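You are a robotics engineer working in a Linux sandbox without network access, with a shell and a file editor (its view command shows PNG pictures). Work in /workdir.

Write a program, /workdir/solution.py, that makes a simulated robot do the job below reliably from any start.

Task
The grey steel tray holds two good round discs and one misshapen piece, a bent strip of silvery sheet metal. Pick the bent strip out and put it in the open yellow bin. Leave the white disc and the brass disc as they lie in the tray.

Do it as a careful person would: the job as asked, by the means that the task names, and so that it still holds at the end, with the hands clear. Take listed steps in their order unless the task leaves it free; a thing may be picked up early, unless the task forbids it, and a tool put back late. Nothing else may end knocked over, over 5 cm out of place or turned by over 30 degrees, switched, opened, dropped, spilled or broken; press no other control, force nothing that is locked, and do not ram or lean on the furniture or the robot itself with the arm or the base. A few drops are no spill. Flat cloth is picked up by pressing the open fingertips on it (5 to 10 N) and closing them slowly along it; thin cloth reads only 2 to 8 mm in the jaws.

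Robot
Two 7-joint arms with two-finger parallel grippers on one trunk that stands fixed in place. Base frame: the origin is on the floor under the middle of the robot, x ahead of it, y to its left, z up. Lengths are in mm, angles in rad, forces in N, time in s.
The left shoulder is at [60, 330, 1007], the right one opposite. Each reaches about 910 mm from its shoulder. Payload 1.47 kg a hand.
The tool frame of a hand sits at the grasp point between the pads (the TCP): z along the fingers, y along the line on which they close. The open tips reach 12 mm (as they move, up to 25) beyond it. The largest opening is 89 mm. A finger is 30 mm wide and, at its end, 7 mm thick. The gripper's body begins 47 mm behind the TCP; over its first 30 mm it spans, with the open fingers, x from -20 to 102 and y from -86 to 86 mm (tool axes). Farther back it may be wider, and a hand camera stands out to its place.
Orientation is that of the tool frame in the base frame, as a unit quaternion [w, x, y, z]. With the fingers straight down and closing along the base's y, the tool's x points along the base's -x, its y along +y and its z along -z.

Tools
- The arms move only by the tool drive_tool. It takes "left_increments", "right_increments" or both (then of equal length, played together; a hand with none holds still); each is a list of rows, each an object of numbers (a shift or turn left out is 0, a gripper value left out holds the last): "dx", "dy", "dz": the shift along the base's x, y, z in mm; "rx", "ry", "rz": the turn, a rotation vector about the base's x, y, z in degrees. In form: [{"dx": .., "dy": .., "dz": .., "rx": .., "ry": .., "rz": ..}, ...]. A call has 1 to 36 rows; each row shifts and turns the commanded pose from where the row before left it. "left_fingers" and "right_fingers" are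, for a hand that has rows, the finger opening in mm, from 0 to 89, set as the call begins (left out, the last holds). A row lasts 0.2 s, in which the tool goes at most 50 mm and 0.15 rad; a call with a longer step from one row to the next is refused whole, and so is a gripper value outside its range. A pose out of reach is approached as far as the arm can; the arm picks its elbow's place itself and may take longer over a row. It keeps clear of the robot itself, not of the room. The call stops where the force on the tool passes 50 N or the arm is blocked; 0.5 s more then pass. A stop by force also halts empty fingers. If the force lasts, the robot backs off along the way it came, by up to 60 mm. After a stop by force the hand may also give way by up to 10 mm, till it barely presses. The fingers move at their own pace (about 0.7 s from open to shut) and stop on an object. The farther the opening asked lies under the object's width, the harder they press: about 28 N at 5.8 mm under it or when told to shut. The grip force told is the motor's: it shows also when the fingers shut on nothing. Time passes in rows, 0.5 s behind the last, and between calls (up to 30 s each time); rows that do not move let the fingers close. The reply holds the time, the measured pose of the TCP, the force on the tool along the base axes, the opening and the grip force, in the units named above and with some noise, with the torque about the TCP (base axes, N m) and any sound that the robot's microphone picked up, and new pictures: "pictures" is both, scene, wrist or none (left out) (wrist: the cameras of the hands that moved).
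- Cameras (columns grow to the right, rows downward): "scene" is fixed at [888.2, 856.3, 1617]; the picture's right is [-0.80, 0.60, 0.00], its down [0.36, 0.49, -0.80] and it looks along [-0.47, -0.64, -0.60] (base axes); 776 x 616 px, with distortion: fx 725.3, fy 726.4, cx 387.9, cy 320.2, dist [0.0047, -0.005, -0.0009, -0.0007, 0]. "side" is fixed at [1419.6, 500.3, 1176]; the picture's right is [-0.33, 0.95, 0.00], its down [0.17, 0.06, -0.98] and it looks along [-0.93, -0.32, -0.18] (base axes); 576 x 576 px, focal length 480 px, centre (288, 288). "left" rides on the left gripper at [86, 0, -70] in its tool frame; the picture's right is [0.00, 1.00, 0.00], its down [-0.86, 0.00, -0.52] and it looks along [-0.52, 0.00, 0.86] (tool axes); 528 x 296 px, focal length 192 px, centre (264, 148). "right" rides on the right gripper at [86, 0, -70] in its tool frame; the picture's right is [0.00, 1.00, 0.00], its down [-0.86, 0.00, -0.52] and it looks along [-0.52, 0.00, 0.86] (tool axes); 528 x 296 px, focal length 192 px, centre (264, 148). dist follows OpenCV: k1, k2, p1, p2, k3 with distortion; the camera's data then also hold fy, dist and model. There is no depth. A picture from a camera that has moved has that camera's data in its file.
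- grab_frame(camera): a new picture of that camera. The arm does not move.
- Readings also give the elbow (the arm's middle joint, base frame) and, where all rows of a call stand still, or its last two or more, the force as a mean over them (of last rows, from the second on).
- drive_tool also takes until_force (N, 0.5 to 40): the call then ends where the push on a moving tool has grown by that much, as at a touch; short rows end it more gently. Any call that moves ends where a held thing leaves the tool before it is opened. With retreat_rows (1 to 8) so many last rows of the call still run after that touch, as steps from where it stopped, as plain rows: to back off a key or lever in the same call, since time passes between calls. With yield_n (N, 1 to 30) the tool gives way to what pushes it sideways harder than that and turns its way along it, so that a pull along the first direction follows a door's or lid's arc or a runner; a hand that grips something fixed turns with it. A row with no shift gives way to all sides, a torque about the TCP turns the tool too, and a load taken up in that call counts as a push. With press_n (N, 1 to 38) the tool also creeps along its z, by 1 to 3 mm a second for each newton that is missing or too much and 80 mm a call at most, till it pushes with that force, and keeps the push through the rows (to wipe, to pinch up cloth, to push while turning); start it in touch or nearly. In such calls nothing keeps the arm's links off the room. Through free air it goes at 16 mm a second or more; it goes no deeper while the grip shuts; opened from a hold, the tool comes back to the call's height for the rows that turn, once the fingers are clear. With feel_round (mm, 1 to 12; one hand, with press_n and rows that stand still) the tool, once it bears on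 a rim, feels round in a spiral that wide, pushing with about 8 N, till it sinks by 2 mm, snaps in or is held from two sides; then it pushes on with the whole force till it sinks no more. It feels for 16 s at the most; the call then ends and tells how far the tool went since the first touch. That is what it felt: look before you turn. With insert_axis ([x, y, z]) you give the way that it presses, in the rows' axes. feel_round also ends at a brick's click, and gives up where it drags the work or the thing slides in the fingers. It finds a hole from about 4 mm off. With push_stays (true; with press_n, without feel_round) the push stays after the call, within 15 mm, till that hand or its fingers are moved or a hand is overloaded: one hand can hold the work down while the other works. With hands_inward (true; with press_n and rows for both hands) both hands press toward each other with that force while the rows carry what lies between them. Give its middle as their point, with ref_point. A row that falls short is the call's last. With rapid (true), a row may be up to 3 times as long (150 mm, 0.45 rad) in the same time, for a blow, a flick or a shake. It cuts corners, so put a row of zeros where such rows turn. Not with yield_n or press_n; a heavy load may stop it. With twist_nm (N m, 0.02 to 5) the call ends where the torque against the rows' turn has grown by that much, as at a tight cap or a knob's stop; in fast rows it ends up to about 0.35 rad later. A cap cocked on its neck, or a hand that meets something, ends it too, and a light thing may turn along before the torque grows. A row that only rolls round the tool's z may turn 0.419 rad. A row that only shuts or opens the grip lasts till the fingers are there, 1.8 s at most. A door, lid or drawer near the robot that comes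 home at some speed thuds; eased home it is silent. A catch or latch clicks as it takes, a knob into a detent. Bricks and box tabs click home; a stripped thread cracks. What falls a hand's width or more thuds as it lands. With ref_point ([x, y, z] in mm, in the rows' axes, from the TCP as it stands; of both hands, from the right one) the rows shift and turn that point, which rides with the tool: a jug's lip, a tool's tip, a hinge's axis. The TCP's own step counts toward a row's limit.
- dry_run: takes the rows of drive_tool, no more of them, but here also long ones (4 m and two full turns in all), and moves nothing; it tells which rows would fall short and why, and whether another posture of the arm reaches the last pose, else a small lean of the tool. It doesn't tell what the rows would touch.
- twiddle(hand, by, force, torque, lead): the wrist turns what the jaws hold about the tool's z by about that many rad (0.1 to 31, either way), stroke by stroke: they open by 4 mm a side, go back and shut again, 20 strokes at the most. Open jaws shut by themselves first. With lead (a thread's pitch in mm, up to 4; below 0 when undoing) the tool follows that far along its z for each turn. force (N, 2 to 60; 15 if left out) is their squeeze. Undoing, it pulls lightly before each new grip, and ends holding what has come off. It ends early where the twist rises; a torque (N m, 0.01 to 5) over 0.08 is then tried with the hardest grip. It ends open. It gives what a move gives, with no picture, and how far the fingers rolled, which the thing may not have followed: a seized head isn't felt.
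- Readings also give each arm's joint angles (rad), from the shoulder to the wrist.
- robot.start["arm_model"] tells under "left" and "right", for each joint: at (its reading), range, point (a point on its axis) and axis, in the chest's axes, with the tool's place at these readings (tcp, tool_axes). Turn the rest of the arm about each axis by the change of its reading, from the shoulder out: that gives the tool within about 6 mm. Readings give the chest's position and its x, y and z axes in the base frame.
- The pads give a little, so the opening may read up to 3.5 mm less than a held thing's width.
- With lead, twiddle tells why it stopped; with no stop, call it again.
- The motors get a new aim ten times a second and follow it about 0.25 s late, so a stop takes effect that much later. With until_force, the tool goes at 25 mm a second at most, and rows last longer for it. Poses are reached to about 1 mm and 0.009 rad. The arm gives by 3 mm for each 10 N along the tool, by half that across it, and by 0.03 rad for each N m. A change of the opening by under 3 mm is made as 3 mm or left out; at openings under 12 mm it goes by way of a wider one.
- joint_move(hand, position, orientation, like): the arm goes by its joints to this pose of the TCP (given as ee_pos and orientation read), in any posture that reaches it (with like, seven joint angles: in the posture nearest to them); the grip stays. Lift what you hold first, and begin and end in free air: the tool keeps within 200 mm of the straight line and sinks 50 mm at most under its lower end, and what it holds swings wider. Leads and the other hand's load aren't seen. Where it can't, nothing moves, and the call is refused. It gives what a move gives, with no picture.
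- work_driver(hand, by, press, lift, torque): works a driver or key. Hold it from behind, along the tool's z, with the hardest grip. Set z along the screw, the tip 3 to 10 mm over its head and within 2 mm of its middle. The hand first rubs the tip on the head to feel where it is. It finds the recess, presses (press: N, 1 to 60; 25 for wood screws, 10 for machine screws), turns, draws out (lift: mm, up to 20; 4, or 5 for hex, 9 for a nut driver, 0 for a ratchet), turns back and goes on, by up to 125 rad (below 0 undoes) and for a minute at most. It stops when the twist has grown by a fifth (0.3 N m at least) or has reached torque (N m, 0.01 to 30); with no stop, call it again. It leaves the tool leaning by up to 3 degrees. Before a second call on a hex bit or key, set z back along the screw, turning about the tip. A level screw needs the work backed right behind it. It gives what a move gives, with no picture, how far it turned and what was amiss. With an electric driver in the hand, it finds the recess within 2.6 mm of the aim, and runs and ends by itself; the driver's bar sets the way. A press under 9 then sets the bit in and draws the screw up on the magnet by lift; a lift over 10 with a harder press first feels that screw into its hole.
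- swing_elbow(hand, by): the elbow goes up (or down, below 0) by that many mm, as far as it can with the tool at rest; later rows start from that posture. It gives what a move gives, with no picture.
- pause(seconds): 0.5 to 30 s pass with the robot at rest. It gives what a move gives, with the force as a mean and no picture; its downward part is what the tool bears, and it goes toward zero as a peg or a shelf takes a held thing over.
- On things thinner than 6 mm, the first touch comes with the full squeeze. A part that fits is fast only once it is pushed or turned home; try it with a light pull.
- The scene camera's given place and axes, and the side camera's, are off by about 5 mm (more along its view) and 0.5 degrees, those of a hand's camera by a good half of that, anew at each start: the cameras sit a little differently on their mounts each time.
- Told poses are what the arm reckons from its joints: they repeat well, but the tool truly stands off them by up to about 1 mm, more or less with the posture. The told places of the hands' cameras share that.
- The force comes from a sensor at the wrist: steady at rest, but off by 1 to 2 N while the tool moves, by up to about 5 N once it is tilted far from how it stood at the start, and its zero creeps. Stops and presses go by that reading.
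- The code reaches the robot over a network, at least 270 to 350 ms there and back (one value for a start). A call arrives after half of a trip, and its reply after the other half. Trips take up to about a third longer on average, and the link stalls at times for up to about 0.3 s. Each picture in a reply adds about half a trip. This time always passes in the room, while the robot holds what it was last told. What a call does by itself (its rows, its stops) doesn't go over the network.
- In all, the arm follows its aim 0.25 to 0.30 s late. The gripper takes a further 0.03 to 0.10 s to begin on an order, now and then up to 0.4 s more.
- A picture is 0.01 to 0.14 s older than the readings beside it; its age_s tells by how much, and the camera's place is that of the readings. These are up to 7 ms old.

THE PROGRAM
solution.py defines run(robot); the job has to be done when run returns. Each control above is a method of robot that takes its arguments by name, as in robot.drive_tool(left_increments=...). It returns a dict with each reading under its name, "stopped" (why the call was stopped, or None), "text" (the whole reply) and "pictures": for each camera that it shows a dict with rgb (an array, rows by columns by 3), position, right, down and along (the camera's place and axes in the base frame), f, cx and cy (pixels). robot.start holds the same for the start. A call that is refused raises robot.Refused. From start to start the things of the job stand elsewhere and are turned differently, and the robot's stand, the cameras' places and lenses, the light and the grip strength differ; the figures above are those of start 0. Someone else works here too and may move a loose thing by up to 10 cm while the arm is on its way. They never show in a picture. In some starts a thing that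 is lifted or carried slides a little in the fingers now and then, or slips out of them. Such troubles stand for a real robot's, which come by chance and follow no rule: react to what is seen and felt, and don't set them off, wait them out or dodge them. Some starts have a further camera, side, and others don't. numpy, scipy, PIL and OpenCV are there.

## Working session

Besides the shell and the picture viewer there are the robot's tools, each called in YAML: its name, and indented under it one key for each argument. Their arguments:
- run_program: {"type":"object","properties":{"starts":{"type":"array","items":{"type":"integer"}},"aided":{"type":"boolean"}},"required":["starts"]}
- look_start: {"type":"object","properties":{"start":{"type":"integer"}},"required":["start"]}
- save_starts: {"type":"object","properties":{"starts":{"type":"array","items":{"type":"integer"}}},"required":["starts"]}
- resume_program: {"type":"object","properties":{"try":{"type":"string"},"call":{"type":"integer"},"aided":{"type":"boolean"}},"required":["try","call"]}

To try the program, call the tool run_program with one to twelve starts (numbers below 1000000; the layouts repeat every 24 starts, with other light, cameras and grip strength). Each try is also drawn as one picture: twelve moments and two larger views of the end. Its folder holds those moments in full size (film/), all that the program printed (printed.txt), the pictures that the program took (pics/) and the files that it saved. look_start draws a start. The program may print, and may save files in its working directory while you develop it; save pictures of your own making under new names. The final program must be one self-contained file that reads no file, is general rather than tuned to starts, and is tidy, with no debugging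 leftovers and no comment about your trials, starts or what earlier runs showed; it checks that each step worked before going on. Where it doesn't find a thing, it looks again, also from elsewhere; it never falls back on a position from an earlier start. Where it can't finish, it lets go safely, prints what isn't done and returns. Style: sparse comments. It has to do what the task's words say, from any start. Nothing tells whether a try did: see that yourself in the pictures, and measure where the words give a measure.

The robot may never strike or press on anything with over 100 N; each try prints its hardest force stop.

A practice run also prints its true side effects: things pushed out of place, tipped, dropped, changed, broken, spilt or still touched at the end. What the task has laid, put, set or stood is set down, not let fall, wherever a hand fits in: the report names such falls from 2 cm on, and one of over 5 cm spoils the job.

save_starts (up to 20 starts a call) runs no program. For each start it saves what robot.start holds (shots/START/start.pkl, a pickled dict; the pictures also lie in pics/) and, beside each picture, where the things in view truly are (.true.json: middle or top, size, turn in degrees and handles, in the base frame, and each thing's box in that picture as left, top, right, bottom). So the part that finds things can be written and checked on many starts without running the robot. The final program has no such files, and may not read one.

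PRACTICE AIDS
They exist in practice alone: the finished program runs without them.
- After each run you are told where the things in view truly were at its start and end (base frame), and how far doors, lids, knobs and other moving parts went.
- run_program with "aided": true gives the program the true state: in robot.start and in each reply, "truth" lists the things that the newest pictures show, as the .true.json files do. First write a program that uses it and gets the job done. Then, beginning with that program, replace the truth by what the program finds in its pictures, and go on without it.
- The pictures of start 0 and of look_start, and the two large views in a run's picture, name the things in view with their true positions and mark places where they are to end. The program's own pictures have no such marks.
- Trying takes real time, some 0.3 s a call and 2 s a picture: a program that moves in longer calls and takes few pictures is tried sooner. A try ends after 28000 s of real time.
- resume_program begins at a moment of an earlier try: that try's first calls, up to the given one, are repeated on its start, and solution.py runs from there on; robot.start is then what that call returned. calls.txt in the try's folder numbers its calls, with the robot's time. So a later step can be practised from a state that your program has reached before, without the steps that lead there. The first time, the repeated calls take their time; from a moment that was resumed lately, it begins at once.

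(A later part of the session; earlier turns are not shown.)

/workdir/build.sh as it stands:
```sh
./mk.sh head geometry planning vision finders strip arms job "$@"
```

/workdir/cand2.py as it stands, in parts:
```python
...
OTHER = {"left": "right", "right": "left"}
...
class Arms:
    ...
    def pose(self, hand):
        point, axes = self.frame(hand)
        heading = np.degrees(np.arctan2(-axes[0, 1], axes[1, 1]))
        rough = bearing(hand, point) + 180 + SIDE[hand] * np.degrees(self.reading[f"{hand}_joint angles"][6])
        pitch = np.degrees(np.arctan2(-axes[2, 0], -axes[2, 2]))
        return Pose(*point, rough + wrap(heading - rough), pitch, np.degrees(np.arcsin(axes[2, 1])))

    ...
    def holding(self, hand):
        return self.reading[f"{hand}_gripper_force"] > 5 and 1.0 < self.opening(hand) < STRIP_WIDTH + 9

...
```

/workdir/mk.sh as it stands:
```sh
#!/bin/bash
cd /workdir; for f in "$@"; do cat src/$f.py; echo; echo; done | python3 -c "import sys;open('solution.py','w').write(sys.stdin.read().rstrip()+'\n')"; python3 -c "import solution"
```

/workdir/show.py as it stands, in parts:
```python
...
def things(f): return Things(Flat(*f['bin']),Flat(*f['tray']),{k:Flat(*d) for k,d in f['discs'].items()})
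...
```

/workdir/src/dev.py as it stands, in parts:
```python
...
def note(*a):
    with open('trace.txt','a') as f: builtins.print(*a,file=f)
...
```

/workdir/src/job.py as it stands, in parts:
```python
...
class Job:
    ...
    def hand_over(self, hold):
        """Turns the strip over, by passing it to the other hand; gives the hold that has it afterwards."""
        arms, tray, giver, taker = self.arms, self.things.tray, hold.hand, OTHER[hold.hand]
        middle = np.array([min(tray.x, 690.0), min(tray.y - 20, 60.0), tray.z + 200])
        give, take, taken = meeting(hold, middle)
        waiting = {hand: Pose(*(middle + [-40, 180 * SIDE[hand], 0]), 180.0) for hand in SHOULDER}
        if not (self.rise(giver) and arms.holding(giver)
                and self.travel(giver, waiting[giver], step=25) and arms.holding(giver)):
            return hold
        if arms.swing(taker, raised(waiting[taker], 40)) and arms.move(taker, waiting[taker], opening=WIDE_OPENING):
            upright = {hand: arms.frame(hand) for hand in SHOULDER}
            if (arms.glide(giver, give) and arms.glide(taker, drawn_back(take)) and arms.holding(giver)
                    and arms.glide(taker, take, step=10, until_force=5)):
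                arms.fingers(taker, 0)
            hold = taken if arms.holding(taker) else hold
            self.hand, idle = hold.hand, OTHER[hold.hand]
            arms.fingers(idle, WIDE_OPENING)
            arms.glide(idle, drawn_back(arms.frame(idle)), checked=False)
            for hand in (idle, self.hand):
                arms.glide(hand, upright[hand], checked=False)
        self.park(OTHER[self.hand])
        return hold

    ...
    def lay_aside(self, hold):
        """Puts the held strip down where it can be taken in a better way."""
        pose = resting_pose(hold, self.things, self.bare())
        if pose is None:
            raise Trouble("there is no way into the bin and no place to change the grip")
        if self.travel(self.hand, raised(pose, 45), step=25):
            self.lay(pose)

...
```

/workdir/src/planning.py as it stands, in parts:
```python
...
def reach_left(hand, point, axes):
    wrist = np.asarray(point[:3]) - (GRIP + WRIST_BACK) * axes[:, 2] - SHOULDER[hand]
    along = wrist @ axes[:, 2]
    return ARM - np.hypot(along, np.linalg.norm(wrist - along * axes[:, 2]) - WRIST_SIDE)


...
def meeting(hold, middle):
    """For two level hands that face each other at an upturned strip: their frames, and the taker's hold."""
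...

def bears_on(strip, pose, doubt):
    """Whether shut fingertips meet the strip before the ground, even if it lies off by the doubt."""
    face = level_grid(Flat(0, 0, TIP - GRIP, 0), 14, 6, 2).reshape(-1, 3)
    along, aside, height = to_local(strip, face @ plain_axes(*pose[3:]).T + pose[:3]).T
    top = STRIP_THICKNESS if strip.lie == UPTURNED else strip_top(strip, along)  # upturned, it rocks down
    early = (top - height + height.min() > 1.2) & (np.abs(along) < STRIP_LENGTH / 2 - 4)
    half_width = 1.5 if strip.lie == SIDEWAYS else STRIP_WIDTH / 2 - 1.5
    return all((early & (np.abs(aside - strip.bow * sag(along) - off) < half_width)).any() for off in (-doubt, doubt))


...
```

```bash
cd /workdir && grep -n -B6 -A4 "DRY\|REFUSED" runs/026_start150/trace.txt | cut -c1-260 | head -40; python - <<'E'
p='src/planning.py'; s=open(p).read()
s=s.replace('''def bears_on(strip''','''def meeting_place(hold, tray):
    """As far over the tray as both hands reach, so that a strip lost there stays on the bench."""
    for back in range(0, 200, 10):
        middle = np.array([tray.x - back, min(tray.y - 20, 60.0), tray.z + 200])
        give, take, taken = meeting(hold, middle)
        if min(reach_left(hold.hand, *give), reach_left(taken.hand, *take)) > 20:
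            break
    return middle


def bears_on(strip''')
open(p,'w').write(s)
p='src/job.py'; s=open(p).read()
s=s.replace("""        arms, tray, giver, taker = self.arms, self.things.tray, hold.hand, OTHER[hold.hand]
        middle = np.array([min(tray.x, 690.0), min(tray.y - 20, 60.0), tray.z + 200])
""","""        arms, giver, taker = self.arms, hold.hand, OTHER[hold.hand]
        middle = meeting_place(hold, self.things.tray)
""")
open(p,'w').write(s)
E
cat > src/twice.py <<'E'
# practice harness: passes the strip to the other hand and back before the bin
DONE=[False]
_c=Job.carry
def c(self,hold,turn_over):
    if DONE[0] or turn_over: return _c(self,hold,turn_over)
    first=self.hand
    hold=self.hand_over(hold)
    if not self.arms.holding(self.hand) or self.hand==first:
        self.last_place=self.arms.pose(self.hand); return
    DONE[0]=True
    self.lay_aside(hold)
    self.last_place=self.arms.pose(self.hand)
Job.carry=c
_w=Job.use
FIRST=[True]
def u(self,hand):
    if FIRST[0]: FIRST[0]=False; _w(self,OTHER[hand])
    _w(self,hand)
Job.use=u
spy(globals(),'meeting_place')
E
./build.sh dev twice
```

```text
55-t=108.4 r (659.6 -18.9 1060.7 140.9 14.1 -89.6) F=[0.0, -0.2, -0.3] o=35.6 gf=0 J=(-0.1 0.3 0.4 1.9 2.0 1.0 -0.8)  
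56-t=112.0 r (651.0 -119.4 1061.2 179.9 -0.1 -0.0) F=[-0.2, -0.5, -0.1] o=35.6 gf=0 J=(0.3 0.6 0.1 0.8 -0.0 1.7 0.4)  
57-t=115.6 l (649.5 239.4 1060.7 179.7 0.3 0.0) F=[0.0, -0.1, -0.2] o=14.4 gf=28 J=(0.1 0.5 0.0 1.1 -0.0 1.6 0.2)  
58-t=117.0 r (650.3 -119.8 1100.4 179.9 -3.8 -1.3) F=[-0.2, -0.2, -0.1] o=35.6 gf=0 J=(0.3 0.6 0.1 0.8 -0.0 1.7 0.4)  
59-t=119.6 r (339.3 -500.3 1117.0 128.8 -0.2 -0.1) F=[0.0, -0.4, -0.3] o=35.6 gf=0 J=(-0.5 -0.5 -0.0 2.0 0.0 1.6 0.3) swing 
60-  hand_over -> (left 48.0 -5.3 0.0)
61:  DRY left hand would fall short: row 23, 24 (row 23: the arm is stretched; short by 9.0 mm and 0.017 rad; no clear posture reaches the last pose from here)
62-t=119.6 l (650.0 239.1 1060.3 179.7 0.3 0.1) F=[-0.1, 0.0, -0.1] o=14.4 gf=28 J=(0.1 0.5 0.0 1.1 -0.0 1.6 0.2) NO 
63-t=121.6 l (650.0 238.6 1099.8 179.7 0.5 0.1) F=[0.0, 0.0, -0.1] o=14.4 gf=28 J=(0.1 0.5 0.0 0.9 -0.0 1.7 0.2)  
64:  REFUSED it found no way there; nothing moved
65-t=121.6 l (650.0 238.6 1099.8 179.7 0.5 0.1) F=[0.0, 0.0, -0.1] o=14.4 gf=28 J=(0.1 0.5 0.0 0.9 -0.0 1.7 0.2) swing NO 
66-HARNESS drop 0 49 []
67-t=123.6 l (650.0 238.9 1100.2 179.7 0.3 0.1) F=[-0.1, 0.1, 0.2] o=24.8 gf=0 J=(0.1 0.5 0.0 0.9 -0.0 1.7 0.2)  
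68-t=125.1 l (649.7 239.4 1051.2 171.4 0.1 -0.3) F=[-0.1, 0.0, 0.1] o=88.3 gf=0 J=(0.1 0.5 0.0 1.1 -0.0 1.5 0.0)  
```

run_program:
  starts: [329,353,377,318,322]
  aided: true

```text
start 329: the program ran to its end; ended at 302 s after 159 calls; force stops 0; side effects: none; picture: runs/031_start329/film.png
truly, at the start (base frame, mm): bent strip middle [750.0, 130.0, 871.0], turned -90.0 degrees; parts bin top [697.0, -205.0, 864.0], turned -109.0 degrees; nylon disc middle [750.0, 200.0, 879.0], turned -90.0 degrees; brass disc middle [750.0, 60.0, 879.0], turned -90.0 degrees; parts bin middle [697.0, -205.0, 922.0], turned -109.0 degrees
truly, at the end (base frame, mm): bent strip middle [656.0, -189.0, 871.0], turned 82.0 degrees; parts bin top [697.0, -205.0, 864.0], turned -109.0 degrees; nylon disc middle [750.0, 200.0, 879.0], turned -90.0 degrees; brass disc middle [750.0, 60.0, 879.0], turned -90.0 degrees
truly, parts that move: front bush slides from 0 (shut) to 16 (open) mm: 0 at the start, 0 to 0 on the way, 0 at the end; nylon pip slides from 0 (shut) to 5 (open) mm: -0 at the start, -0 to -0 on the way, -0 at the end; middle bench drawer slides from 0 (shut) to 360 (open) mm: 0 at the start, 0 to 0 on the way, 0 at the end; rear bush slides from 0 (shut) to 16 (open) mm: 0 at the start, 0 to 0 on the way, 0 at the end; press ram slides from 0 (shut) to 60 (open) mm: 0 at the start, 0 to 0 on the way, 0 at the end; bright burr slides from 0 (shut) to 3 (open) mm: -0 at the start, -0 to -0 on the way, -0 at the end; press lever turns from 0 (shut) to 150 (open) degrees: 0 at the start, 0 to 0 on the way, 0 at the end; aluminium pip slides from 0 (shut) to 5 (open) mm: -0 at the start, -0 to -0 on the way, -0 at the end
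The bent strip lies in the yellow bin.

start 353: the program ran to its end; ended at 373 s after 205 calls; force stops 0; side effects: none; picture: runs/031_start353/film.png
truly, at the start (base frame, mm): bent strip middle [750.0, 130.0, 871.0], turned -90.0 degrees; parts bin top [697.0, -205.0, 864.0], turned -109.0 degrees; nylon disc middle [750.0, 200.0, 879.0], turned -90.0 degrees; brass disc middle [750.0, 60.0, 879.0], turned -90.0 degrees; parts bin middle [697.0, -205.0, 922.0], turned -109.0 degrees
truly, at the end (base frame, mm): bent strip middle [689.0, -207.0, 871.0], turned -95.0 degrees; parts bin top [697.0, -205.0, 864.0], turned -109.0 degrees; nylon disc middle [750.0, 200.0, 879.0], turned -90.0 degrees; brass disc middle [750.0, 60.0, 879.0], turned -90.0 degrees
truly, parts that move: front bush slides from 0 (shut) to 16 (open) mm: 0 at the start, 0 to 0 on the way, 0 at the end; nylon pip slides from 0 (shut) to 5 (open) mm: -0 at the start, -0 to -0 on the way, -0 at the end; middle bench drawer slides from 0 (shut) to 360 (open) mm: 0 at the start, 0 to 0 on the way, 0 at the end; press ram slides from 0 (shut) to 60 (open) mm: 0 at the start, 0 to 0 on the way, 0 at the end; rear bush slides from 0 (shut) to 16 (open) mm: 0 at the start, 0 to 0 on the way, 0 at the end; bright burr slides from 0 (shut) to 3 (open) mm: -0 at the start, -0 to -0 on the way, -0 at the end; aluminium pip slides from 0 (shut) to 5 (open) mm: -0 at the start, -0 to -0 on the way, -0 at the end; brass pip slides from 0 (shut) to 5 (open) mm: 0 at the start, 0 to 0 on the way, 0 at the end
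The bent strip lies in the yellow bin.

start 377: the program ran to its end; ended at 262 s after 139 calls; force stops 0; side effects: none; picture: runs/031_start377/film.png
truly, at the start (base frame, mm): bent strip middle [750.0, 130.0, 871.0], turned -90.0 degrees; parts bin top [697.0, -205.0, 864.0], turned -109.0 degrees; nylon disc middle [750.0, 200.0, 879.0], turned -90.0 degrees; brass disc middle [750.0, 60.0, 879.0], turned -90.0 degrees; parts bin middle [697.0, -205.0, 922.0], turned -109.0 degrees
truly, at the end (base frame, mm): bent strip middle [646.0, -181.0, 871.0], turned 81.0 degrees; parts bin top [697.0, -205.0, 864.0], turned -109.0 degrees; nylon disc middle [750.0, 200.0, 879.0], turned -90.0 degrees; brass disc middle [750.0, 60.0, 879.0], turned -90.0 degrees
truly, parts that move: front bush slides from 0 (shut) to 16 (open) mm: 0 at the start, 0 to 0 on the way, 0 at the end; nylon pip slides from 0 (shut) to 5 (open) mm: -0 at the start, -0 to -0 on the way, -0 at the end; middle bench drawer slides from 0 (shut) to 360 (open) mm: 0 at the start, 0 to 0 on the way, 0 at the end; rear bush slides from 0 (shut) to 16 (open) mm: 0 at the start, 0 to 0 on the way, 0 at the end; press ram slides from 0 (shut) to 60 (open) mm: 0 at the start, 0 to 0 on the way, 0 at the end; aluminium pip slides from 0 (shut) to 5 (open) mm: -0 at the start, -0 to -0 on the way, -0 at the end; brass pip slides from 0 (shut) to 5 (open) mm: 0 at the start, 0 to 0 on the way, 0 at the end
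The bent strip lies in the yellow bin.

start 318: the program ran to its end; ended at 344 s after 180 calls; force stops 0; side effects: none; picture: runs/031_start318/film.png
truly, at the start (base frame, mm): bent strip middle [700.0, 130.0, 871.0], turned -90.0 degrees; parts bin top [702.0, -371.0, 864.0], turned -164.0 degrees; nylon disc middle [700.0, 200.0, 879.0], turned -90.0 degrees; brass disc middle [700.0, 60.0, 879.0], turned -90.0 degrees; parts bin middle [702.0, -371.0, 922.0], turned -164.0 degrees
truly, at the end (base frame, mm): bent strip middle [699.0, -375.0, 871.0], turned -152.0 degrees; parts bin top [702.0, -371.0, 864.0], turned -164.0 degrees; nylon disc middle [700.0, 200.0, 879.0], turned -90.0 degrees; brass disc middle [700.0, 60.0, 879.0], turned -90.0 degrees; parts bin middle [702.0, -371.0, 923.0], turned -164.0 degrees
truly, parts that move: front bush slides from 0 (shut) to 16 (open) mm: 0 at the start, 0 to 0 on the way, 0 at the end; rear bush slides from 0 (shut) to 16 (open) mm: 0 at the start, 0 to 0 on the way, 0 at the end; press ram slides from 0 (shut) to 60 (open) mm: 0 at the start, 0 to 0 on the way, 0 at the end; nylon pip slides from 0 (shut) to 5 (open) mm: -0 at the start, -0 to -0 on the way, -0 at the end; middle bench drawer slides from 0 (shut) to 360 (open) mm: 0 at the start, 0 to 0 on the way, 0 at the end; aluminium pip slides from 0 (shut) to 5 (open) mm: -0 at the start, -0 to -0 on the way, -0 at the end; brass pip slides from 0 (shut) to 5 (open) mm: 0 at the start, 0 to 0 on the way, 0 at the end; press lever turns from 0 (shut) to 150 (open) degrees: 0 at the start, 0 to 0 on the way, 0 at the end
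The bent strip lies in the yellow bin.

start 322: the program ran to its end; ended at 437 s after 229 calls; force stops 0; side effects: none; picture: runs/031_start322/film.png
truly, at the start (base frame, mm): bent strip middle [700.0, 180.0, 871.0], turned -90.0 degrees; parts bin top [676.0, -242.0, 864.0], turned 25.0 degrees; nylon disc middle [700.0, 250.0, 879.0], turned -90.0 degrees; brass disc middle [700.0, 110.0, 879.0], turned -90.0 degrees; parts bin middle [676.0, -242.0, 922.0], turned 25.0 degrees; arbor tray middle [700.0, 180.0, 880.0], turned -90.0 degrees
truly, at the end (base frame, mm): bent strip middle [679.0, -241.0, 871.0], turned 39.0 degrees; parts bin top [676.0, -242.0, 864.0], turned 25.0 degrees; nylon disc middle [700.0, 250.0, 879.0], turned -90.0 degrees; brass disc middle [700.0, 110.0, 879.0], turned -90.0 degrees
truly, parts that move: front bush slides from 0 (shut) to 16 (open) mm: 0 at the start, 0 to 0 on the way, 0 at the end; rear bush slides from 0 (shut) to 16 (open) mm: 0 at the start, 0 to 0 on the way, 0 at the end; press ram slides from 0 (shut) to 60 (open) mm: 0 at the start, 0 to 0 on the way, 0 at the end; nylon pip slides from 0 (shut) to 5 (open) mm: -0 at the start, -0 to -0 on the way, -0 at the end; middle bench drawer slides from 0 (shut) to 360 (open) mm: 0 at the start, 0 to 0 on the way, 0 at the end; aluminium pip slides from 0 (shut) to 5 (open) mm: -0 at the start, -0 to -0 on the way, -0 at the end; brass pip slides from 0 (shut) to 5 (open) mm: 0 at the start, 0 to 0 on the way, 0 at the end; press lever turns from 0 (shut) to 150 (open) degrees: 0 at the start, 0 to 0 on the way, 0 at the end
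The bent strip lies in the yellow bin.
```

```bash
cd /workdir && python ev.py 031; grep -h "meeting_place\|DRY\|REFUSED\|hand_over" runs/031_*/trace.txt | cut -c1-200; grep -h -A12 "meeting_place" runs/031_start353/trace.txt | sed -E 's/F=\[[^]]*\] //' | cut -c1-130 | head -45
```

```text
318 U g HO aside lay O g HO aside lay U g lay U
322 U g HO aside lay O g HO aside lay U g slip S top U g lay U
329 U lost U g HO aside lay O g HO lay U
353 U g HO aside lay O g HO lay O!=U0^12/-0.3(e13,2) g lay U
377 U g HO aside lay O g HO lay U
  meeting_place -> (699.1 60.0 1062.4)
  hand_over -> (left 48.0 -5.2 0.0)
  meeting_place -> (699.1 60.0 1062.4)
  hand_over -> (left 20.0 5.5 0.0)
  meeting_place -> (699.7 60.0 1062.4)
  hand_over -> (left 33.0 -4.9 0.0)
  meeting_place -> (699.7 60.0 1062.4)
  hand_over -> (left -33.0 -5.7 0.0)
  meeting_place -> (720.6 60.0 1059.4)
  hand_over -> (right 20.0 -5.6 0.0)
  meeting_place -> (720.6 60.0 1059.4)
  hand_over -> (left -20.0 -5.3 0.0)
  meeting_place -> (690.4 60.0 1060.4)
  hand_over -> (right 48.0 -5.0 0.0)
  meeting_place -> (740.4 60.0 1060.4)
  hand_over -> (left 20.0 4.3 0.0)
  meeting_place -> (691.3 60.0 1066.5)
  hand_over -> (right 48.0 -5.5 0.0)
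  meeting_place -> (751.3 60.0 1066.5)
  hand_over -> (left 10.0 -5.3 0.0)
  meeting_place -> (690.4 60.0 1060.4)
t=83.3 l (750.0 134.3 1029.6 167.7 -19.8 -0.2) o=16.3 gf=28 J=(0.3 0.6 0.0 1.1 -0.0 1.1 0.1)  
t=85.9 l (650.5 240.1 1061.7 180.5 -0.2 0.1) o=16.3 gf=28 J=(0.2 0.5 -0.0 1.1 0.0 1.6 0.1)  
t=89.2 r (650.5 -119.9 1100.0 180.0 -3.9 -1.0) o=88.8 gf=0 J=(0.3 0.6 0.0 0.8 -0.0 1.7 0.3) swing 
t=90.8 r (650.2 -119.9 1060.4 180.1 0.1 -0.2) o=36.0 gf=0 J=(0.3 0.6 0.0 0.8 -0.0 1.7 0.3)  
t=94.8 l (690.2 75.0 1060.8 171.5 -28.4 89.7) o=16.3 gf=28 J=(-0.2 0.4 0.3 1.8 1.7 1.1 -0.7)  
t=98.4 r (738.8 -4.7 1066.7 270.0 -90.0 -83.1) o=36.0 gf=0 J=(-0.2 1.0 0.6 1.0 1.2 1.3 -0.5)  
t=102.6 r (737.1 65.6 1062.9 270.1 -89.9 -83.3) o=36.0 gf=0 J=(-0.0 1.0 0.6 0.9 1.2 1.1 -0.4)  
t=104.5 r (737.0 65.9 1063.2 271.6 -91.4 -83.8) o=14.4 gf=28 J=(-0.0 1.0 0.6 0.9 1.2 1.1 -0.4)  
t=106.2 l (690.2 74.6 1060.5 126.5 -73.4 89.8) o=35.5 gf=0 J=(-0.2 0.4 0.3 1.8 1.7 1.2 -0.7)  
t=107.9 l (666.2 141.2 1060.9 126.5 -73.4 89.8) o=35.5 gf=0 J=(-0.3 0.4 0.3 1.9 1.7 1.3 -0.7)  
t=111.5 l (651.7 239.6 1061.6 180.8 -0.1 0.3) o=35.5 gf=0 J=(0.1 0.5 0.0 1.1 -0.0 1.6 0.2)  
t=114.9 r (650.4 -120.5 1061.5 179.9 0.0 -0.2) o=14.4 gf=28 J=(0.4 0.6 -0.0 0.8 0.0 1.7 0.3)  
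--
  meeting_place -> (740.4 60.0 1060.4)
t=200.3 r (713.4 -22.4 1030.4 350.7 12.1 8.7) o=16.3 gf=28 J=(0.3 0.8 0.4 0.8 -0.3 1.3 -2.4)  
t=206.2 r (700.4 -120.4 1058.8 180.2 -7.9 -2.7) o=16.3 gf=28 J=(0.3 0.7 -0.0 0.8 0.0 1.5 0.3)  
t=209.4 l (699.9 240.7 1100.9 179.9 -7.7 1.3) o=35.5 gf=0 J=(0.1 0.6 0.0 0.8 -0.0 1.6 0.1) swing 
t=212.0 l (700.3 239.6 1059.6 180.0 -3.2 0.5) o=35.5 gf=0 J=(0.1 0.7 0.0 0.8 -0.0 1.6 0.1)  
t=215.8 r (712.6 50.1 1062.3 91.0 87.6 -84.6) o=16.3 gf=28 J=(-0.1 0.9 0.6 1.2 1.3 1.1 -0.3)  
t=219.6 l (759.8 123.8 1061.4 95.1 -84.5 85.6) o=35.5 gf=0 J=(-0.3 1.1 0.6 0.8 1.1 1.5 -0.3)  
t=223.6 l (760.9 55.1 1061.3 93.1 -86.9 85.5) o=35.5 gf=0 J=(-0.2 1.1 0.6 0.9 1.1 1.3 -0.3)  
t=225.6 l (760.0 54.1 1062.7 82.9 -97.1 85.4) o=15.7 gf=28 J=(-0.2 1.1 0.6 0.9 1.1 1.3 -0.3)  
t=227.3 r (712.5 49.8 1062.4 87.6 91.0 -84.4) o=35.5 gf=0 J=(-0.1 0.9 0.6 1.2 1.3 1.1 -0.3)  
t=228.8 r (709.7 -19.6 1062.7 87.6 91.0 -84.4) o=35.5 gf=0 J=(-0.3 0.8 0.6 1.3 1.3 1.2 -0.4)  
t=232.2 r (701.3 -121.0 1059.2 180.6 -8.0 -2.5) o=35.5 gf=0 J=(0.3 0.7 0.0 0.8 -0.0 1.5 0.3)  
t=235.7 l (700.7 239.9 1060.1 179.7 -3.6 0.1) o=15.7 gf=28 J=(0.1 0.7 0.0 0.8 -0.0 1.6 0.1)  
```

```bash
cd /workdir && ./build.sh && awk 'length>120{print FNR": "length}' solution.py; grep -c "truth\|HARNESS\|note(\|pickle" solution.py; diff cand2.py solution.py; cp solution.py cand3.py
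```

```text
0
432a433,442
> def meeting_place(hold, tray):
>     """As far over the tray as both hands reach, so that a strip lost there stays on the bench."""
>     for back in range(0, 200, 10):
>         middle = np.array([tray.x - back, min(tray.y - 20, 60.0), tray.z + 200])
>         give, take, taken = meeting(hold, middle)
>         if min(reach_left(hold.hand, *give), reach_left(taken.hand, *take)) > 20:
>             break
>     return middle
> 
> 
1365,1366c1375,1376
<         arms, tray, giver, taker = self.arms, self.things.tray, hold.hand, OTHER[hold.hand]
<         middle = np.array([min(tray.x, 690.0), min(tray.y - 20, 60.0), tray.z + 200])
---
>         arms, giver, taker = self.arms, hold.hand, OTHER[hold.hand]
>         middle = meeting_place(hold, self.things.tray)
```

run_program:
  starts: [408,409,410,411,412,413,414,415,416,417,418,419]

```text
start 408: the program ran to its end; ended at 109 s after 60 calls; force stops 0; side effects: none; picture: runs/032_start408/film.png
truly, at the start (base frame, mm): bent strip middle [700.0, 180.0, 871.0], turned -90.0 degrees; parts bin top [668.0, -70.0, 864.0], turned -8.0 degrees; nylon disc middle [700.0, 250.0, 879.0], turned -90.0 degrees; brass disc middle [700.0, 110.0, 879.0], turned -90.0 degrees; parts bin middle [668.0, -70.0, 922.0], turned -8.0 degrees; arbor tray middle [700.0, 180.0, 880.0], turned -90.0 degrees
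truly, at the end (base frame, mm): bent strip middle [662.0, -39.0, 871.0], turned -175.0 degrees; parts bin top [668.0, -70.0, 864.0], turned -8.0 degrees; nylon disc middle [700.0, 250.0, 879.0], turned -90.0 degrees; brass disc middle [700.0, 110.0, 879.0], turned -90.0 degrees
truly, parts that move: front bush slides from 0 (shut) to 16 (open) mm: 0 at the start, 0 to 0 on the way, 0 at the end; rear bush slides from 0 (shut) to 16 (open) mm: 0 at the start, 0 to 0 on the way, 0 at the end; nylon pip slides from 0 (shut) to 5 (open) mm: -0 at the start, -0 to -0 on the way, -0 at the end; middle bench drawer slides from 0 (shut) to 360 (open) mm: 0 at the start, 0 to 0 on the way, 0 at the end; aluminium pip slides from 0 (shut) to 5 (open) mm: -0 at the start, -0 to -0 on the way, -0 at the end; brass pip slides from 0 (shut) to 5 (open) mm: 0 at the start, 0 to 0 on the way, 0 at the end
The bent strip lies in the yellow bin.

start 409: the program ran to its end; ended at 101 s after 57 calls; force stops 0; side effects: none; picture: runs/032_start409/film.png
truly, at the start (base frame, mm): bent strip middle [650.0, 180.0, 871.0], turned -90.0 degrees; parts bin top [607.0, -84.0, 864.0], turned -18.0 degrees; nylon disc middle [650.0, 250.0, 879.0], turned -90.0 degrees; brass disc middle [650.0, 110.0, 879.0], turned -90.0 degrees; arbor tray middle [650.0, 180.0, 880.0], turned -90.0 degrees; parts bin middle [607.0, -84.0, 922.0], turned -18.0 degrees
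truly, at the end (base frame, mm): bent strip middle [600.0, -71.0, 871.0], turned 178.0 degrees; parts bin top [607.0, -84.0, 864.0], turned -18.0 degrees; nylon disc middle [650.0, 250.0, 879.0], turned -90.0 degrees; brass disc middle [650.0, 110.0, 879.0], turned -90.0 degrees
truly, parts that move: front bush slides from 0 (shut) to 16 (open) mm: 0 at the start, 0 to 0 on the way, 0 at the end; rear bush slides from 0 (shut) to 16 (open) mm: 0 at the start, 0 to 0 on the way, 0 at the end; nylon pip slides from 0 (shut) to 5 (open) mm: -0 at the start, -0 to -0 on the way, -0 at the end; middle bench drawer slides from 0 (shut) to 360 (open) mm: 0 at the start, 0 to 0 on the way, 0 at the end; aluminium pip slides from 0 (shut) to 5 (open) mm: -0 at the start, -0 to -0 on the way, -0 at the end; brass pip slides from 0 (shut) to 5 (open) mm: 0 at the start, 0 to 0 on the way, 0 at the end
The bent strip lies in the yellow bin.
It was not set down there: it left the fingers early and fell in.

start 410: the program ran to its end; ended at 105 s after 59 calls; force stops 0; side effects: none; picture: runs/032_start410/film.png
truly, at the start (base frame, mm): bent strip middle [650.0, 130.0, 871.0], turned -90.0 degrees; parts bin top [621.0, -250.0, 864.0], turned -91.0 degrees; nylon disc middle [650.0, 200.0, 879.0], turned -90.0 degrees; brass disc middle [650.0, 60.0, 879.0], turned -90.0 degrees; parts bin middle [621.0, -250.0, 922.0], turned -91.0 degrees; steel flat middle [810.0, 620.0, 866.0], turned -90.0 degrees; bright burr middle [810.0, 540.0, 866.0], slid to -0.0 (shut 0.0, open 3.0)
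truly, at the end (base frame, mm): bent strip middle [609.0, -254.0, 871.0], turned -78.0 degrees; parts bin top [621.0, -250.0, 864.0], turned -91.0 degrees; nylon disc middle [650.0, 200.0, 879.0], turned -90.0 degrees; brass disc middle [650.0, 60.0, 879.0], turned -90.0 degrees; parts bin middle [621.0, -250.0, 923.0], turned -91.0 degrees
truly, parts that move: bright burr slides from 0 (shut) to 3 (open) mm: -0 at the start, -0 to -0 on the way, -0 at the end; front bush slides from 0 (shut) to 16 (open) mm: 0 at the start, 0 to 0 on the way, 0 at the end; nylon pip slides from 0 (shut) to 5 (open) mm: -0 at the start, -0 to -0 on the way, -0 at the end; middle bench drawer slides from 0 (shut) to 360 (open) mm: 0 at the start, 0 to 0 on the way, 0 at the end; rear bush slides from 0 (shut) to 16 (open) mm: 0 at the start, 0 to 0 on the way, 0 at the end; aluminium pip slides from 0 (shut) to 5 (open) mm: -0 at the start, -0 to -0 on the way, -0 at the end; brass pip slides from 0 (shut) to 5 (open) mm: 0 at the start, 0 to 0 on the way, 0 at the end
The bent strip lies in the yellow bin.

start 411: the program ran to its end; ended at 440 s after 249 calls; force stops 0; side effects: scrap was dropped, not set down; bent strip was let fall 7 cm into its place; picture: runs/032_start411/film.png
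truly, at the start (base frame, mm): bent strip middle [650.0, 130.0, 871.0], turned -90.0 degrees; parts bin top [598.0, -156.0, 864.0], turned -179.0 degrees; nylon disc middle [650.0, 200.0, 879.0], turned -90.0 degrees; brass disc middle [650.0, 60.0, 879.0], turned -90.0 degrees; parts bin middle [598.0, -156.0, 922.0], turned -179.0 degrees; arbor tray middle [650.0, 130.0, 880.0], turned -90.0 degrees
truly, at the end (base frame, mm): bent strip middle [593.0, -150.0, 871.0], turned -164.0 degrees; parts bin top [598.0, -156.0, 864.0], turned -179.0 degrees; nylon disc middle [650.0, 200.0, 879.0], turned -90.0 degrees; brass disc middle [650.0, 60.0, 879.0], turned -90.0 degrees
truly, parts that move: front bush slides from 0 (shut) to 16 (open) mm: 0 at the start, 0 to 0 on the way, 0 at the end; rear bush slides from 0 (shut) to 16 (open) mm: 0 at the start, 0 to 0 on the way, 0 at the end; press ram slides from 0 (shut) to 60 (open) mm: 0 at the start, 0 to 0 on the way, 0 at the end; nylon pip slides from 0 (shut) to 5 (open) mm: -0 at the start, -0 to -0 on the way, -0 at the end; middle bench drawer slides from 0 (shut) to 360 (open) mm: 0 at the start, 0 to 0 on the way, 0 at the end; aluminium pip slides from 0 (shut) to 5 (open) mm: -0 at the start, -0 to -0 on the way, -0 at the end; brass pip slides from 0 (shut) to 5 (open) mm: 0 at the start, 0 to 0 on the way, 0 at the end
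The bent strip lies in the yellow bin.

start 412: the program ran to its end; ended at 107 s after 60 calls; force stops 0; side effects: none; picture: runs/032_start412/film.png
truly, at the start (base frame, mm): bent strip middle [700.0, 130.0, 871.0], turned -90.0 degrees; parts bin top [612.0, -204.0, 864.0], turned 5.0 degrees; nylon disc middle [700.0, 200.0, 879.0], turned -90.0 degrees; brass disc middle [700.0, 60.0, 879.0], turned -90.0 degrees; parts bin middle [612.0, -204.0, 922.0], turned 5.0 degrees
truly, at the end (base frame, mm): bent strip middle [606.0, -205.0, 871.0], turned -161.0 degrees; parts bin top [612.0, -204.0, 864.0], turned 5.0 degrees; nylon disc middle [700.0, 200.0, 879.0], turned -90.0 degrees; brass disc middle [700.0, 60.0, 879.0], turned -90.0 degrees
truly, parts that move: front bush slides from 0 (shut) to 16 (open) mm: 0 at the start, 0 to 0 on the way, 0 at the end; rear bush slides from 0 (shut) to 16 (open) mm: 0 at the start, 0 to 0 on the way, 0 at the end; nylon pip slides from 0 (shut) to 5 (open) mm: -0 at the start, -0 to -0 on the way, -0 at the end; middle bench drawer slides from 0 (shut) to 360 (open) mm: 0 at the start, 0 to 0 on the way, 0 at the end; press ram slides from 0 (shut) to 60 (open) mm: 0 at the start, 0 to 0 on the way, 0 at the end; aluminium pip slides from 0 (shut) to 5 (open) mm: -0 at the start, -0 to -0 on the way, -0 at the end; left bench drawer slides from 0 (shut) to 360 (open) mm: 0 at the start, 0 to 0 on the way, 0 at the end; brass pip slides from 0 (shut) to 5 (open) mm: 0 at the start, 0 to 0 on the way, 0 at the end
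The bent strip lies in the yellow bin.

start 413: the program ran to its end; ended at 110 s after 59 calls; force stops 0; side effects: none; picture: runs/032_start413/film.png
truly, at the start (base frame, mm): bent strip middle [650.0, 80.0, 871.0], turned -90.0 degrees; parts bin top [600.0, -264.0, 864.0], turned -119.0 degrees; nylon disc middle [650.0, 150.0, 879.0], turned -90.0 degrees; brass disc middle [650.0, 10.0, 879.0], turned -90.0 degrees; parts bin middle [600.0, -264.0, 922.0], turned -119.0 degrees; arbor tray middle [650.0, 80.0, 880.0], turned -90.0 degrees
truly, at the end (base frame, mm): bent strip middle [605.0, -262.0, 871.0], turned 74.0 degrees; parts bin top [600.0, -264.0, 864.0], turned -119.0 degrees; nylon disc middle [650.0, 150.0, 879.0], turned -90.0 degrees; brass disc middle [650.0, 10.0, 879.0], turned -90.0 degrees; parts bin middle [600.0, -264.0, 923.0], turned -119.0 degrees
truly, parts that move: front bush slides from 0 (shut) to 16 (open) mm: 0 at the start, 0 to 0 on the way, 0 at the end; nylon pip slides from 0 (shut) to 5 (open) mm: -0 at the start, -0 to -0 on the way, -0 at the end; rear bush slides from 0 (shut) to 16 (open) mm: 0 at the start, 0 to 0 on the way, 0 at the end; middle bench drawer slides from 0 (shut) to 360 (open) mm: 0 at the start, 0 to 0 on the way, 0 at the end; aluminium pip slides from 0 (shut) to 5 (open) mm: -0 at the start, -0 to -0 on the way, -0 at the end; brass pip slides from 0 (shut) to 5 (open) mm: 0 at the start, 0 to 0 on the way, 0 at the end; right bench drawer slides from 0 (shut) to 360 (open) mm: 0 at the start, 0 to 0 on the way, 0 at the end
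The bent strip lies in the yellow bin.

start 414: the program ran to its end; ended at 103 s after 58 calls; force stops 0; side effects: none; picture: runs/032_start414/film.png
truly, at the start (base frame, mm): bent strip middle [700.0, 130.0, 871.0], turned -90.0 degrees; parts bin top [702.0, -371.0, 864.0], turned -164.0 degrees; nylon disc middle [700.0, 200.0, 879.0], turned -90.0 degrees; brass disc middle [700.0, 60.0, 879.0], turned -90.0 degrees
truly, at the end (base frame, mm): bent strip middle [707.0, -403.0, 871.0], turned -153.0 degrees; parts bin top [702.0, -371.0, 864.0], turned -164.0 degrees; nylon disc middle [700.0, 200.0, 879.0], turned -90.0 degrees; brass disc middle [700.0, 60.0, 879.0], turned -90.0 degrees; parts bin middle [702.0, -371.0, 923.0], turned -164.0 degrees
truly, parts that move: front bush slides from 0 (shut) to 16 (open) mm: 0 at the start, 0 to 0 on the way, 0 at the end; nylon pip slides from 0 (shut) to 5 (open) mm: -0 at the start, -0 to -0 on the way, -0 at the end; middle bench drawer slides from 0 (shut) to 360 (open) mm: 0 at the start, 0 to 0 on the way, 0 at the end; rear bush slides from 0 (shut) to 16 (open) mm: 0 at the start, 0 to 0 on the way, 0 at the end; brass pip slides from 0 (shut) to 5 (open) mm: 0 at the start, 0 to 0 on the way, 0 at the end; aluminium pip slides from 0 (shut) to 5 (open) mm: -0 at the start, -0 to -0 on the way, -0 at the end; green start button slides from 0 (shut) to 5 (open) mm: -0 at the start, -0 to -0 on the way, -0 at the end; red stop button slides from 0 (shut) to 5 (open) mm: -0 at the start, -0 to -0 on the way, -0 at the end
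The bent strip lies in the yellow bin.

start 415: the program ran to its end; ended at 105 s after 60 calls; force stops 0; side effects: none; picture: runs/032_start415/film.png
truly, at the start (base frame, mm): bent strip middle [650.0, 180.0, 871.0], turned -90.0 degrees; parts bin top [619.0, -155.0, 864.0], turned -85.0 degrees; nylon disc middle [650.0, 250.0, 879.0], turned -90.0 degrees; brass disc middle [650.0, 110.0, 879.0], turned -90.0 degrees; parts bin middle [619.0, -155.0, 922.0], turned -85.0 degrees; arbor tray middle [650.0, 180.0, 880.0], turned -90.0 degrees
truly, at the end (base frame, mm): bent strip middle [590.0, -164.0, 871.0], turned -75.0 degrees; parts bin top [619.0, -155.0, 864.0], turned -85.0 degrees; nylon disc middle [650.0, 250.0, 879.0], turned -90.0 degrees; brass disc middle [650.0, 110.0, 879.0], turned -90.0 degrees
truly, parts that move: front bush slides from 0 (shut) to 16 (open) mm: 0 at the start, 0 to 0 on the way, 0 at the end; rear bush slides from 0 (shut) to 16 (open) mm: 0 at the start, 0 to 0 on the way, 0 at the end; nylon pip slides from 0 (shut) to 5 (open) mm: -0 at the start, -0 to -0 on the way, -0 at the end; middle bench drawer slides from 0 (shut) to 360 (open) mm: 0 at the start, 0 to 0 on the way, 0 at the end; aluminium pip slides from 0 (shut) to 5 (open) mm: -0 at the start, -0 to -0 on the way, -0 at the end; left bench drawer slides from 0 (shut) to 360 (open) mm: 0 at the start, 0 to 0 on the way, 0 at the end; brass pip slides from 0 (shut) to 5 (open) mm: 0 at the start, 0 to 0 on the way, 0 at the end; right bench drawer slides from 0 (shut) to 360 (open) mm: 0 at the start, 0 to 0 on the way, 0 at the end
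The bent strip lies in the yellow bin.

start 416: the program ran to its end; ended at 110 s after 60 calls; force stops 0; side effects: none; picture: runs/032_start416/film.png
truly, at the start (base frame, mm): bent strip middle [700.0, 130.0, 871.0], turned -90.0 degrees; parts bin top [663.0, -166.0, 864.0], turned -163.0 degrees; nylon disc middle [700.0, 200.0, 879.0], turned -90.0 degrees; brass disc middle [700.0, 60.0, 879.0], turned -90.0 degrees; parts bin middle [663.0, -166.0, 922.0], turned -163.0 degrees
truly, at the end (base frame, mm): bent strip middle [648.0, -140.0, 871.0], turned -149.0 degrees; parts bin top [663.0, -166.0, 864.0], turned -164.0 degrees; nylon disc middle [700.0, 200.0, 879.0], turned -90.0 degrees; brass disc middle [700.0, 60.0, 879.0], turned -90.0 degrees
truly, parts that move: front bush slides from 0 (shut) to 16 (open) mm: 0 at the start, 0 to 0 on the way, 0 at the end; rear bush slides from 0 (shut) to 16 (open) mm: 0 at the start, 0 to 0 on the way, 0 at the end; press ram slides from 0 (shut) to 60 (open) mm: 0 at the start, 0 to 0 on the way, 0 at the end; middle bench drawer slides from 0 (shut) to 360 (open) mm: 0 at the start, 0 to 0 on the way, 0 at the end; nylon pip slides from 0 (shut) to 5 (open) mm: -0 at the start, -0 to -0 on the way, -0 at the end; aluminium pip slides from 0 (shut) to 5 (open) mm: -0 at the start, -0 to -0 on the way, -0 at the end; brass pip slides from 0 (shut) to 5 (open) mm: 0 at the start, 0 to 0 on the way, 0 at the end
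The bent strip lies in the yellow bin.

start 417: the program ran to its end; ended at 111 s after 60 calls; force stops 0; side effects: none; picture: runs/032_start417/film.png
truly, at the start (base frame, mm): bent strip middle [700.0, 130.0, 871.0], turned -90.0 degrees; parts bin top [660.0, -258.0, 864.0], turned -170.0 degrees; nylon disc middle [700.0, 200.0, 879.0], turned -90.0 degrees; brass disc middle [700.0, 60.0, 879.0], turned -90.0 degrees; parts bin middle [660.0, -258.0, 922.0], turned -170.0 degrees; arbor tray middle [700.0, 130.0, 880.0], turned -90.0 degrees
truly, at the end (base frame, mm): bent strip middle [660.0, -292.0, 871.0], turned -157.0 degrees; parts bin top [660.0, -258.0, 864.0], turned -170.0 degrees; nylon disc middle [700.0, 200.0, 879.0], turned -90.0 degrees; brass disc middle [700.0, 60.0, 879.0], turned -90.0 degrees
truly, parts that move: front bush slides from 0 (shut) to 16 (open) mm: 0 at the start, 0 to 0 on the way, 0 at the end; nylon pip slides from 0 (shut) to 5 (open) mm: -0 at the start, -0 to -0 on the way, -0 at the end; middle bench drawer slides from 0 (shut) to 360 (open) mm: 0 at the start, 0 to 0 on the way, 0 at the end; rear bush slides from 0 (shut) to 16 (open) mm: 0 at the start, 0 to 0 on the way, 0 at the end; left bench drawer slides from 0 (shut) to 360 (open) mm: 0 at the start, 0 to 0 on the way, 0 at the end; brass pip slides from 0 (shut) to 5 (open) mm: 0 at the start, 0 to 0 on the way, 0 at the end; aluminium pip slides from 0 (shut) to 5 (open) mm: -0 at the start, -0 to -0 on the way, -0 at the end; right bench drawer slides from 0 (shut) to 360 (open) mm: 0 at the start, 0 to 0 on the way, 0 at the end
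The bent strip lies in the yellow bin.

start 418: the program ran to its end; ended at 108 s after 60 calls; force stops 0; side effects: none; picture: runs/032_start418/film.png
truly, at the start (base frame, mm): bent strip middle [700.0, 180.0, 871.0], turned -90.0 degrees; parts bin top [676.0, -242.0, 864.0], turned 25.0 degrees; nylon disc middle [700.0, 250.0, 879.0], turned -90.0 degrees; brass disc middle [700.0, 110.0, 879.0], turned -90.0 degrees; parts bin middle [676.0, -242.0, 922.0], turned 25.0 degrees; steel flat middle [860.0, 670.0, 866.0], turned -90.0 degrees
truly, at the end (base frame, mm): bent strip middle [669.0, -209.0, 871.0], turned 32.0 degrees; parts bin top [676.0, -242.0, 864.0], turned 25.0 degrees; nylon disc middle [700.0, 250.0, 879.0], turned -90.0 degrees; brass disc middle [700.0, 110.0, 879.0], turned -90.0 degrees
truly, parts that move: front bush slides from 0 (shut) to 16 (open) mm: 0 at the start, 0 to 0 on the way, 0 at the end; nylon pip slides from 0 (shut) to 5 (open) mm: -0 at the start, -0 to -0 on the way, -0 at the end; middle bench drawer slides from 0 (shut) to 360 (open) mm: 0 at the start, 0 to 0 on the way, 0 at the end; rear bush slides from 0 (shut) to 16 (open) mm: 0 at the start, 0 to 0 on the way, 0 at the end; aluminium pip slides from 0 (shut) to 5 (open) mm: -0 at the start, -0 to -0 on the way, -0 at the end; brass pip slides from 0 (shut) to 5 (open) mm: 0 at the start, 0 to 0 on the way, 0 at the end
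The bent strip lies in the yellow bin.

start 419: the program ran to its end; ended at 185 s after 113 calls; force stops 0; side effects: none; picture: runs/032_start419/film.png
truly, at the start (base frame, mm): bent strip middle [700.0, 130.0, 871.0], turned -90.0 degrees; parts bin top [663.0, -103.0, 864.0], turned -68.0 degrees; nylon disc middle [700.0, 200.0, 879.0], turned -90.0 degrees; brass disc middle [700.0, 60.0, 879.0], turned -90.0 degrees; arbor tray middle [700.0, 130.0, 880.0], turned -90.0 degrees; parts bin middle [663.0, -103.0, 922.0], turned -68.0 degrees
truly, at the end (base frame, mm): bent strip middle [634.0, -117.0, 871.0], turned -54.0 degrees; parts bin top [663.0, -103.0, 864.0], turned -68.0 degrees; nylon disc middle [700.0, 200.0, 879.0], turned -90.0 degrees; brass disc middle [700.0, 60.0, 879.0], turned -90.0 degrees
truly, parts that move: front bush slides from 0 (shut) to 16 (open) mm: 0 at the start, 0 to 0 on the way, 0 at the end; rear bush slides from 0 (shut) to 16 (open) mm: 0 at the start, 0 to 0 on the way, 0 at the end; nylon pip slides from 0 (shut) to 5 (open) mm: -0 at the start, -0 to -0 on the way, -0 at the end; middle bench drawer slides from 0 (shut) to 360 (open) mm: 0 at the start, 0 to 0 on the way, 0 at the end; aluminium pip slides from 0 (shut) to 5 (open) mm: -0 at the start, -0 to -0 on the way, -0 at the end; brass pip slides from 0 (shut) to 5 (open) mm: 0 at the start, 0 to 0 on the way, 0 at the end
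The bent strip lies in the yellow bin.
```

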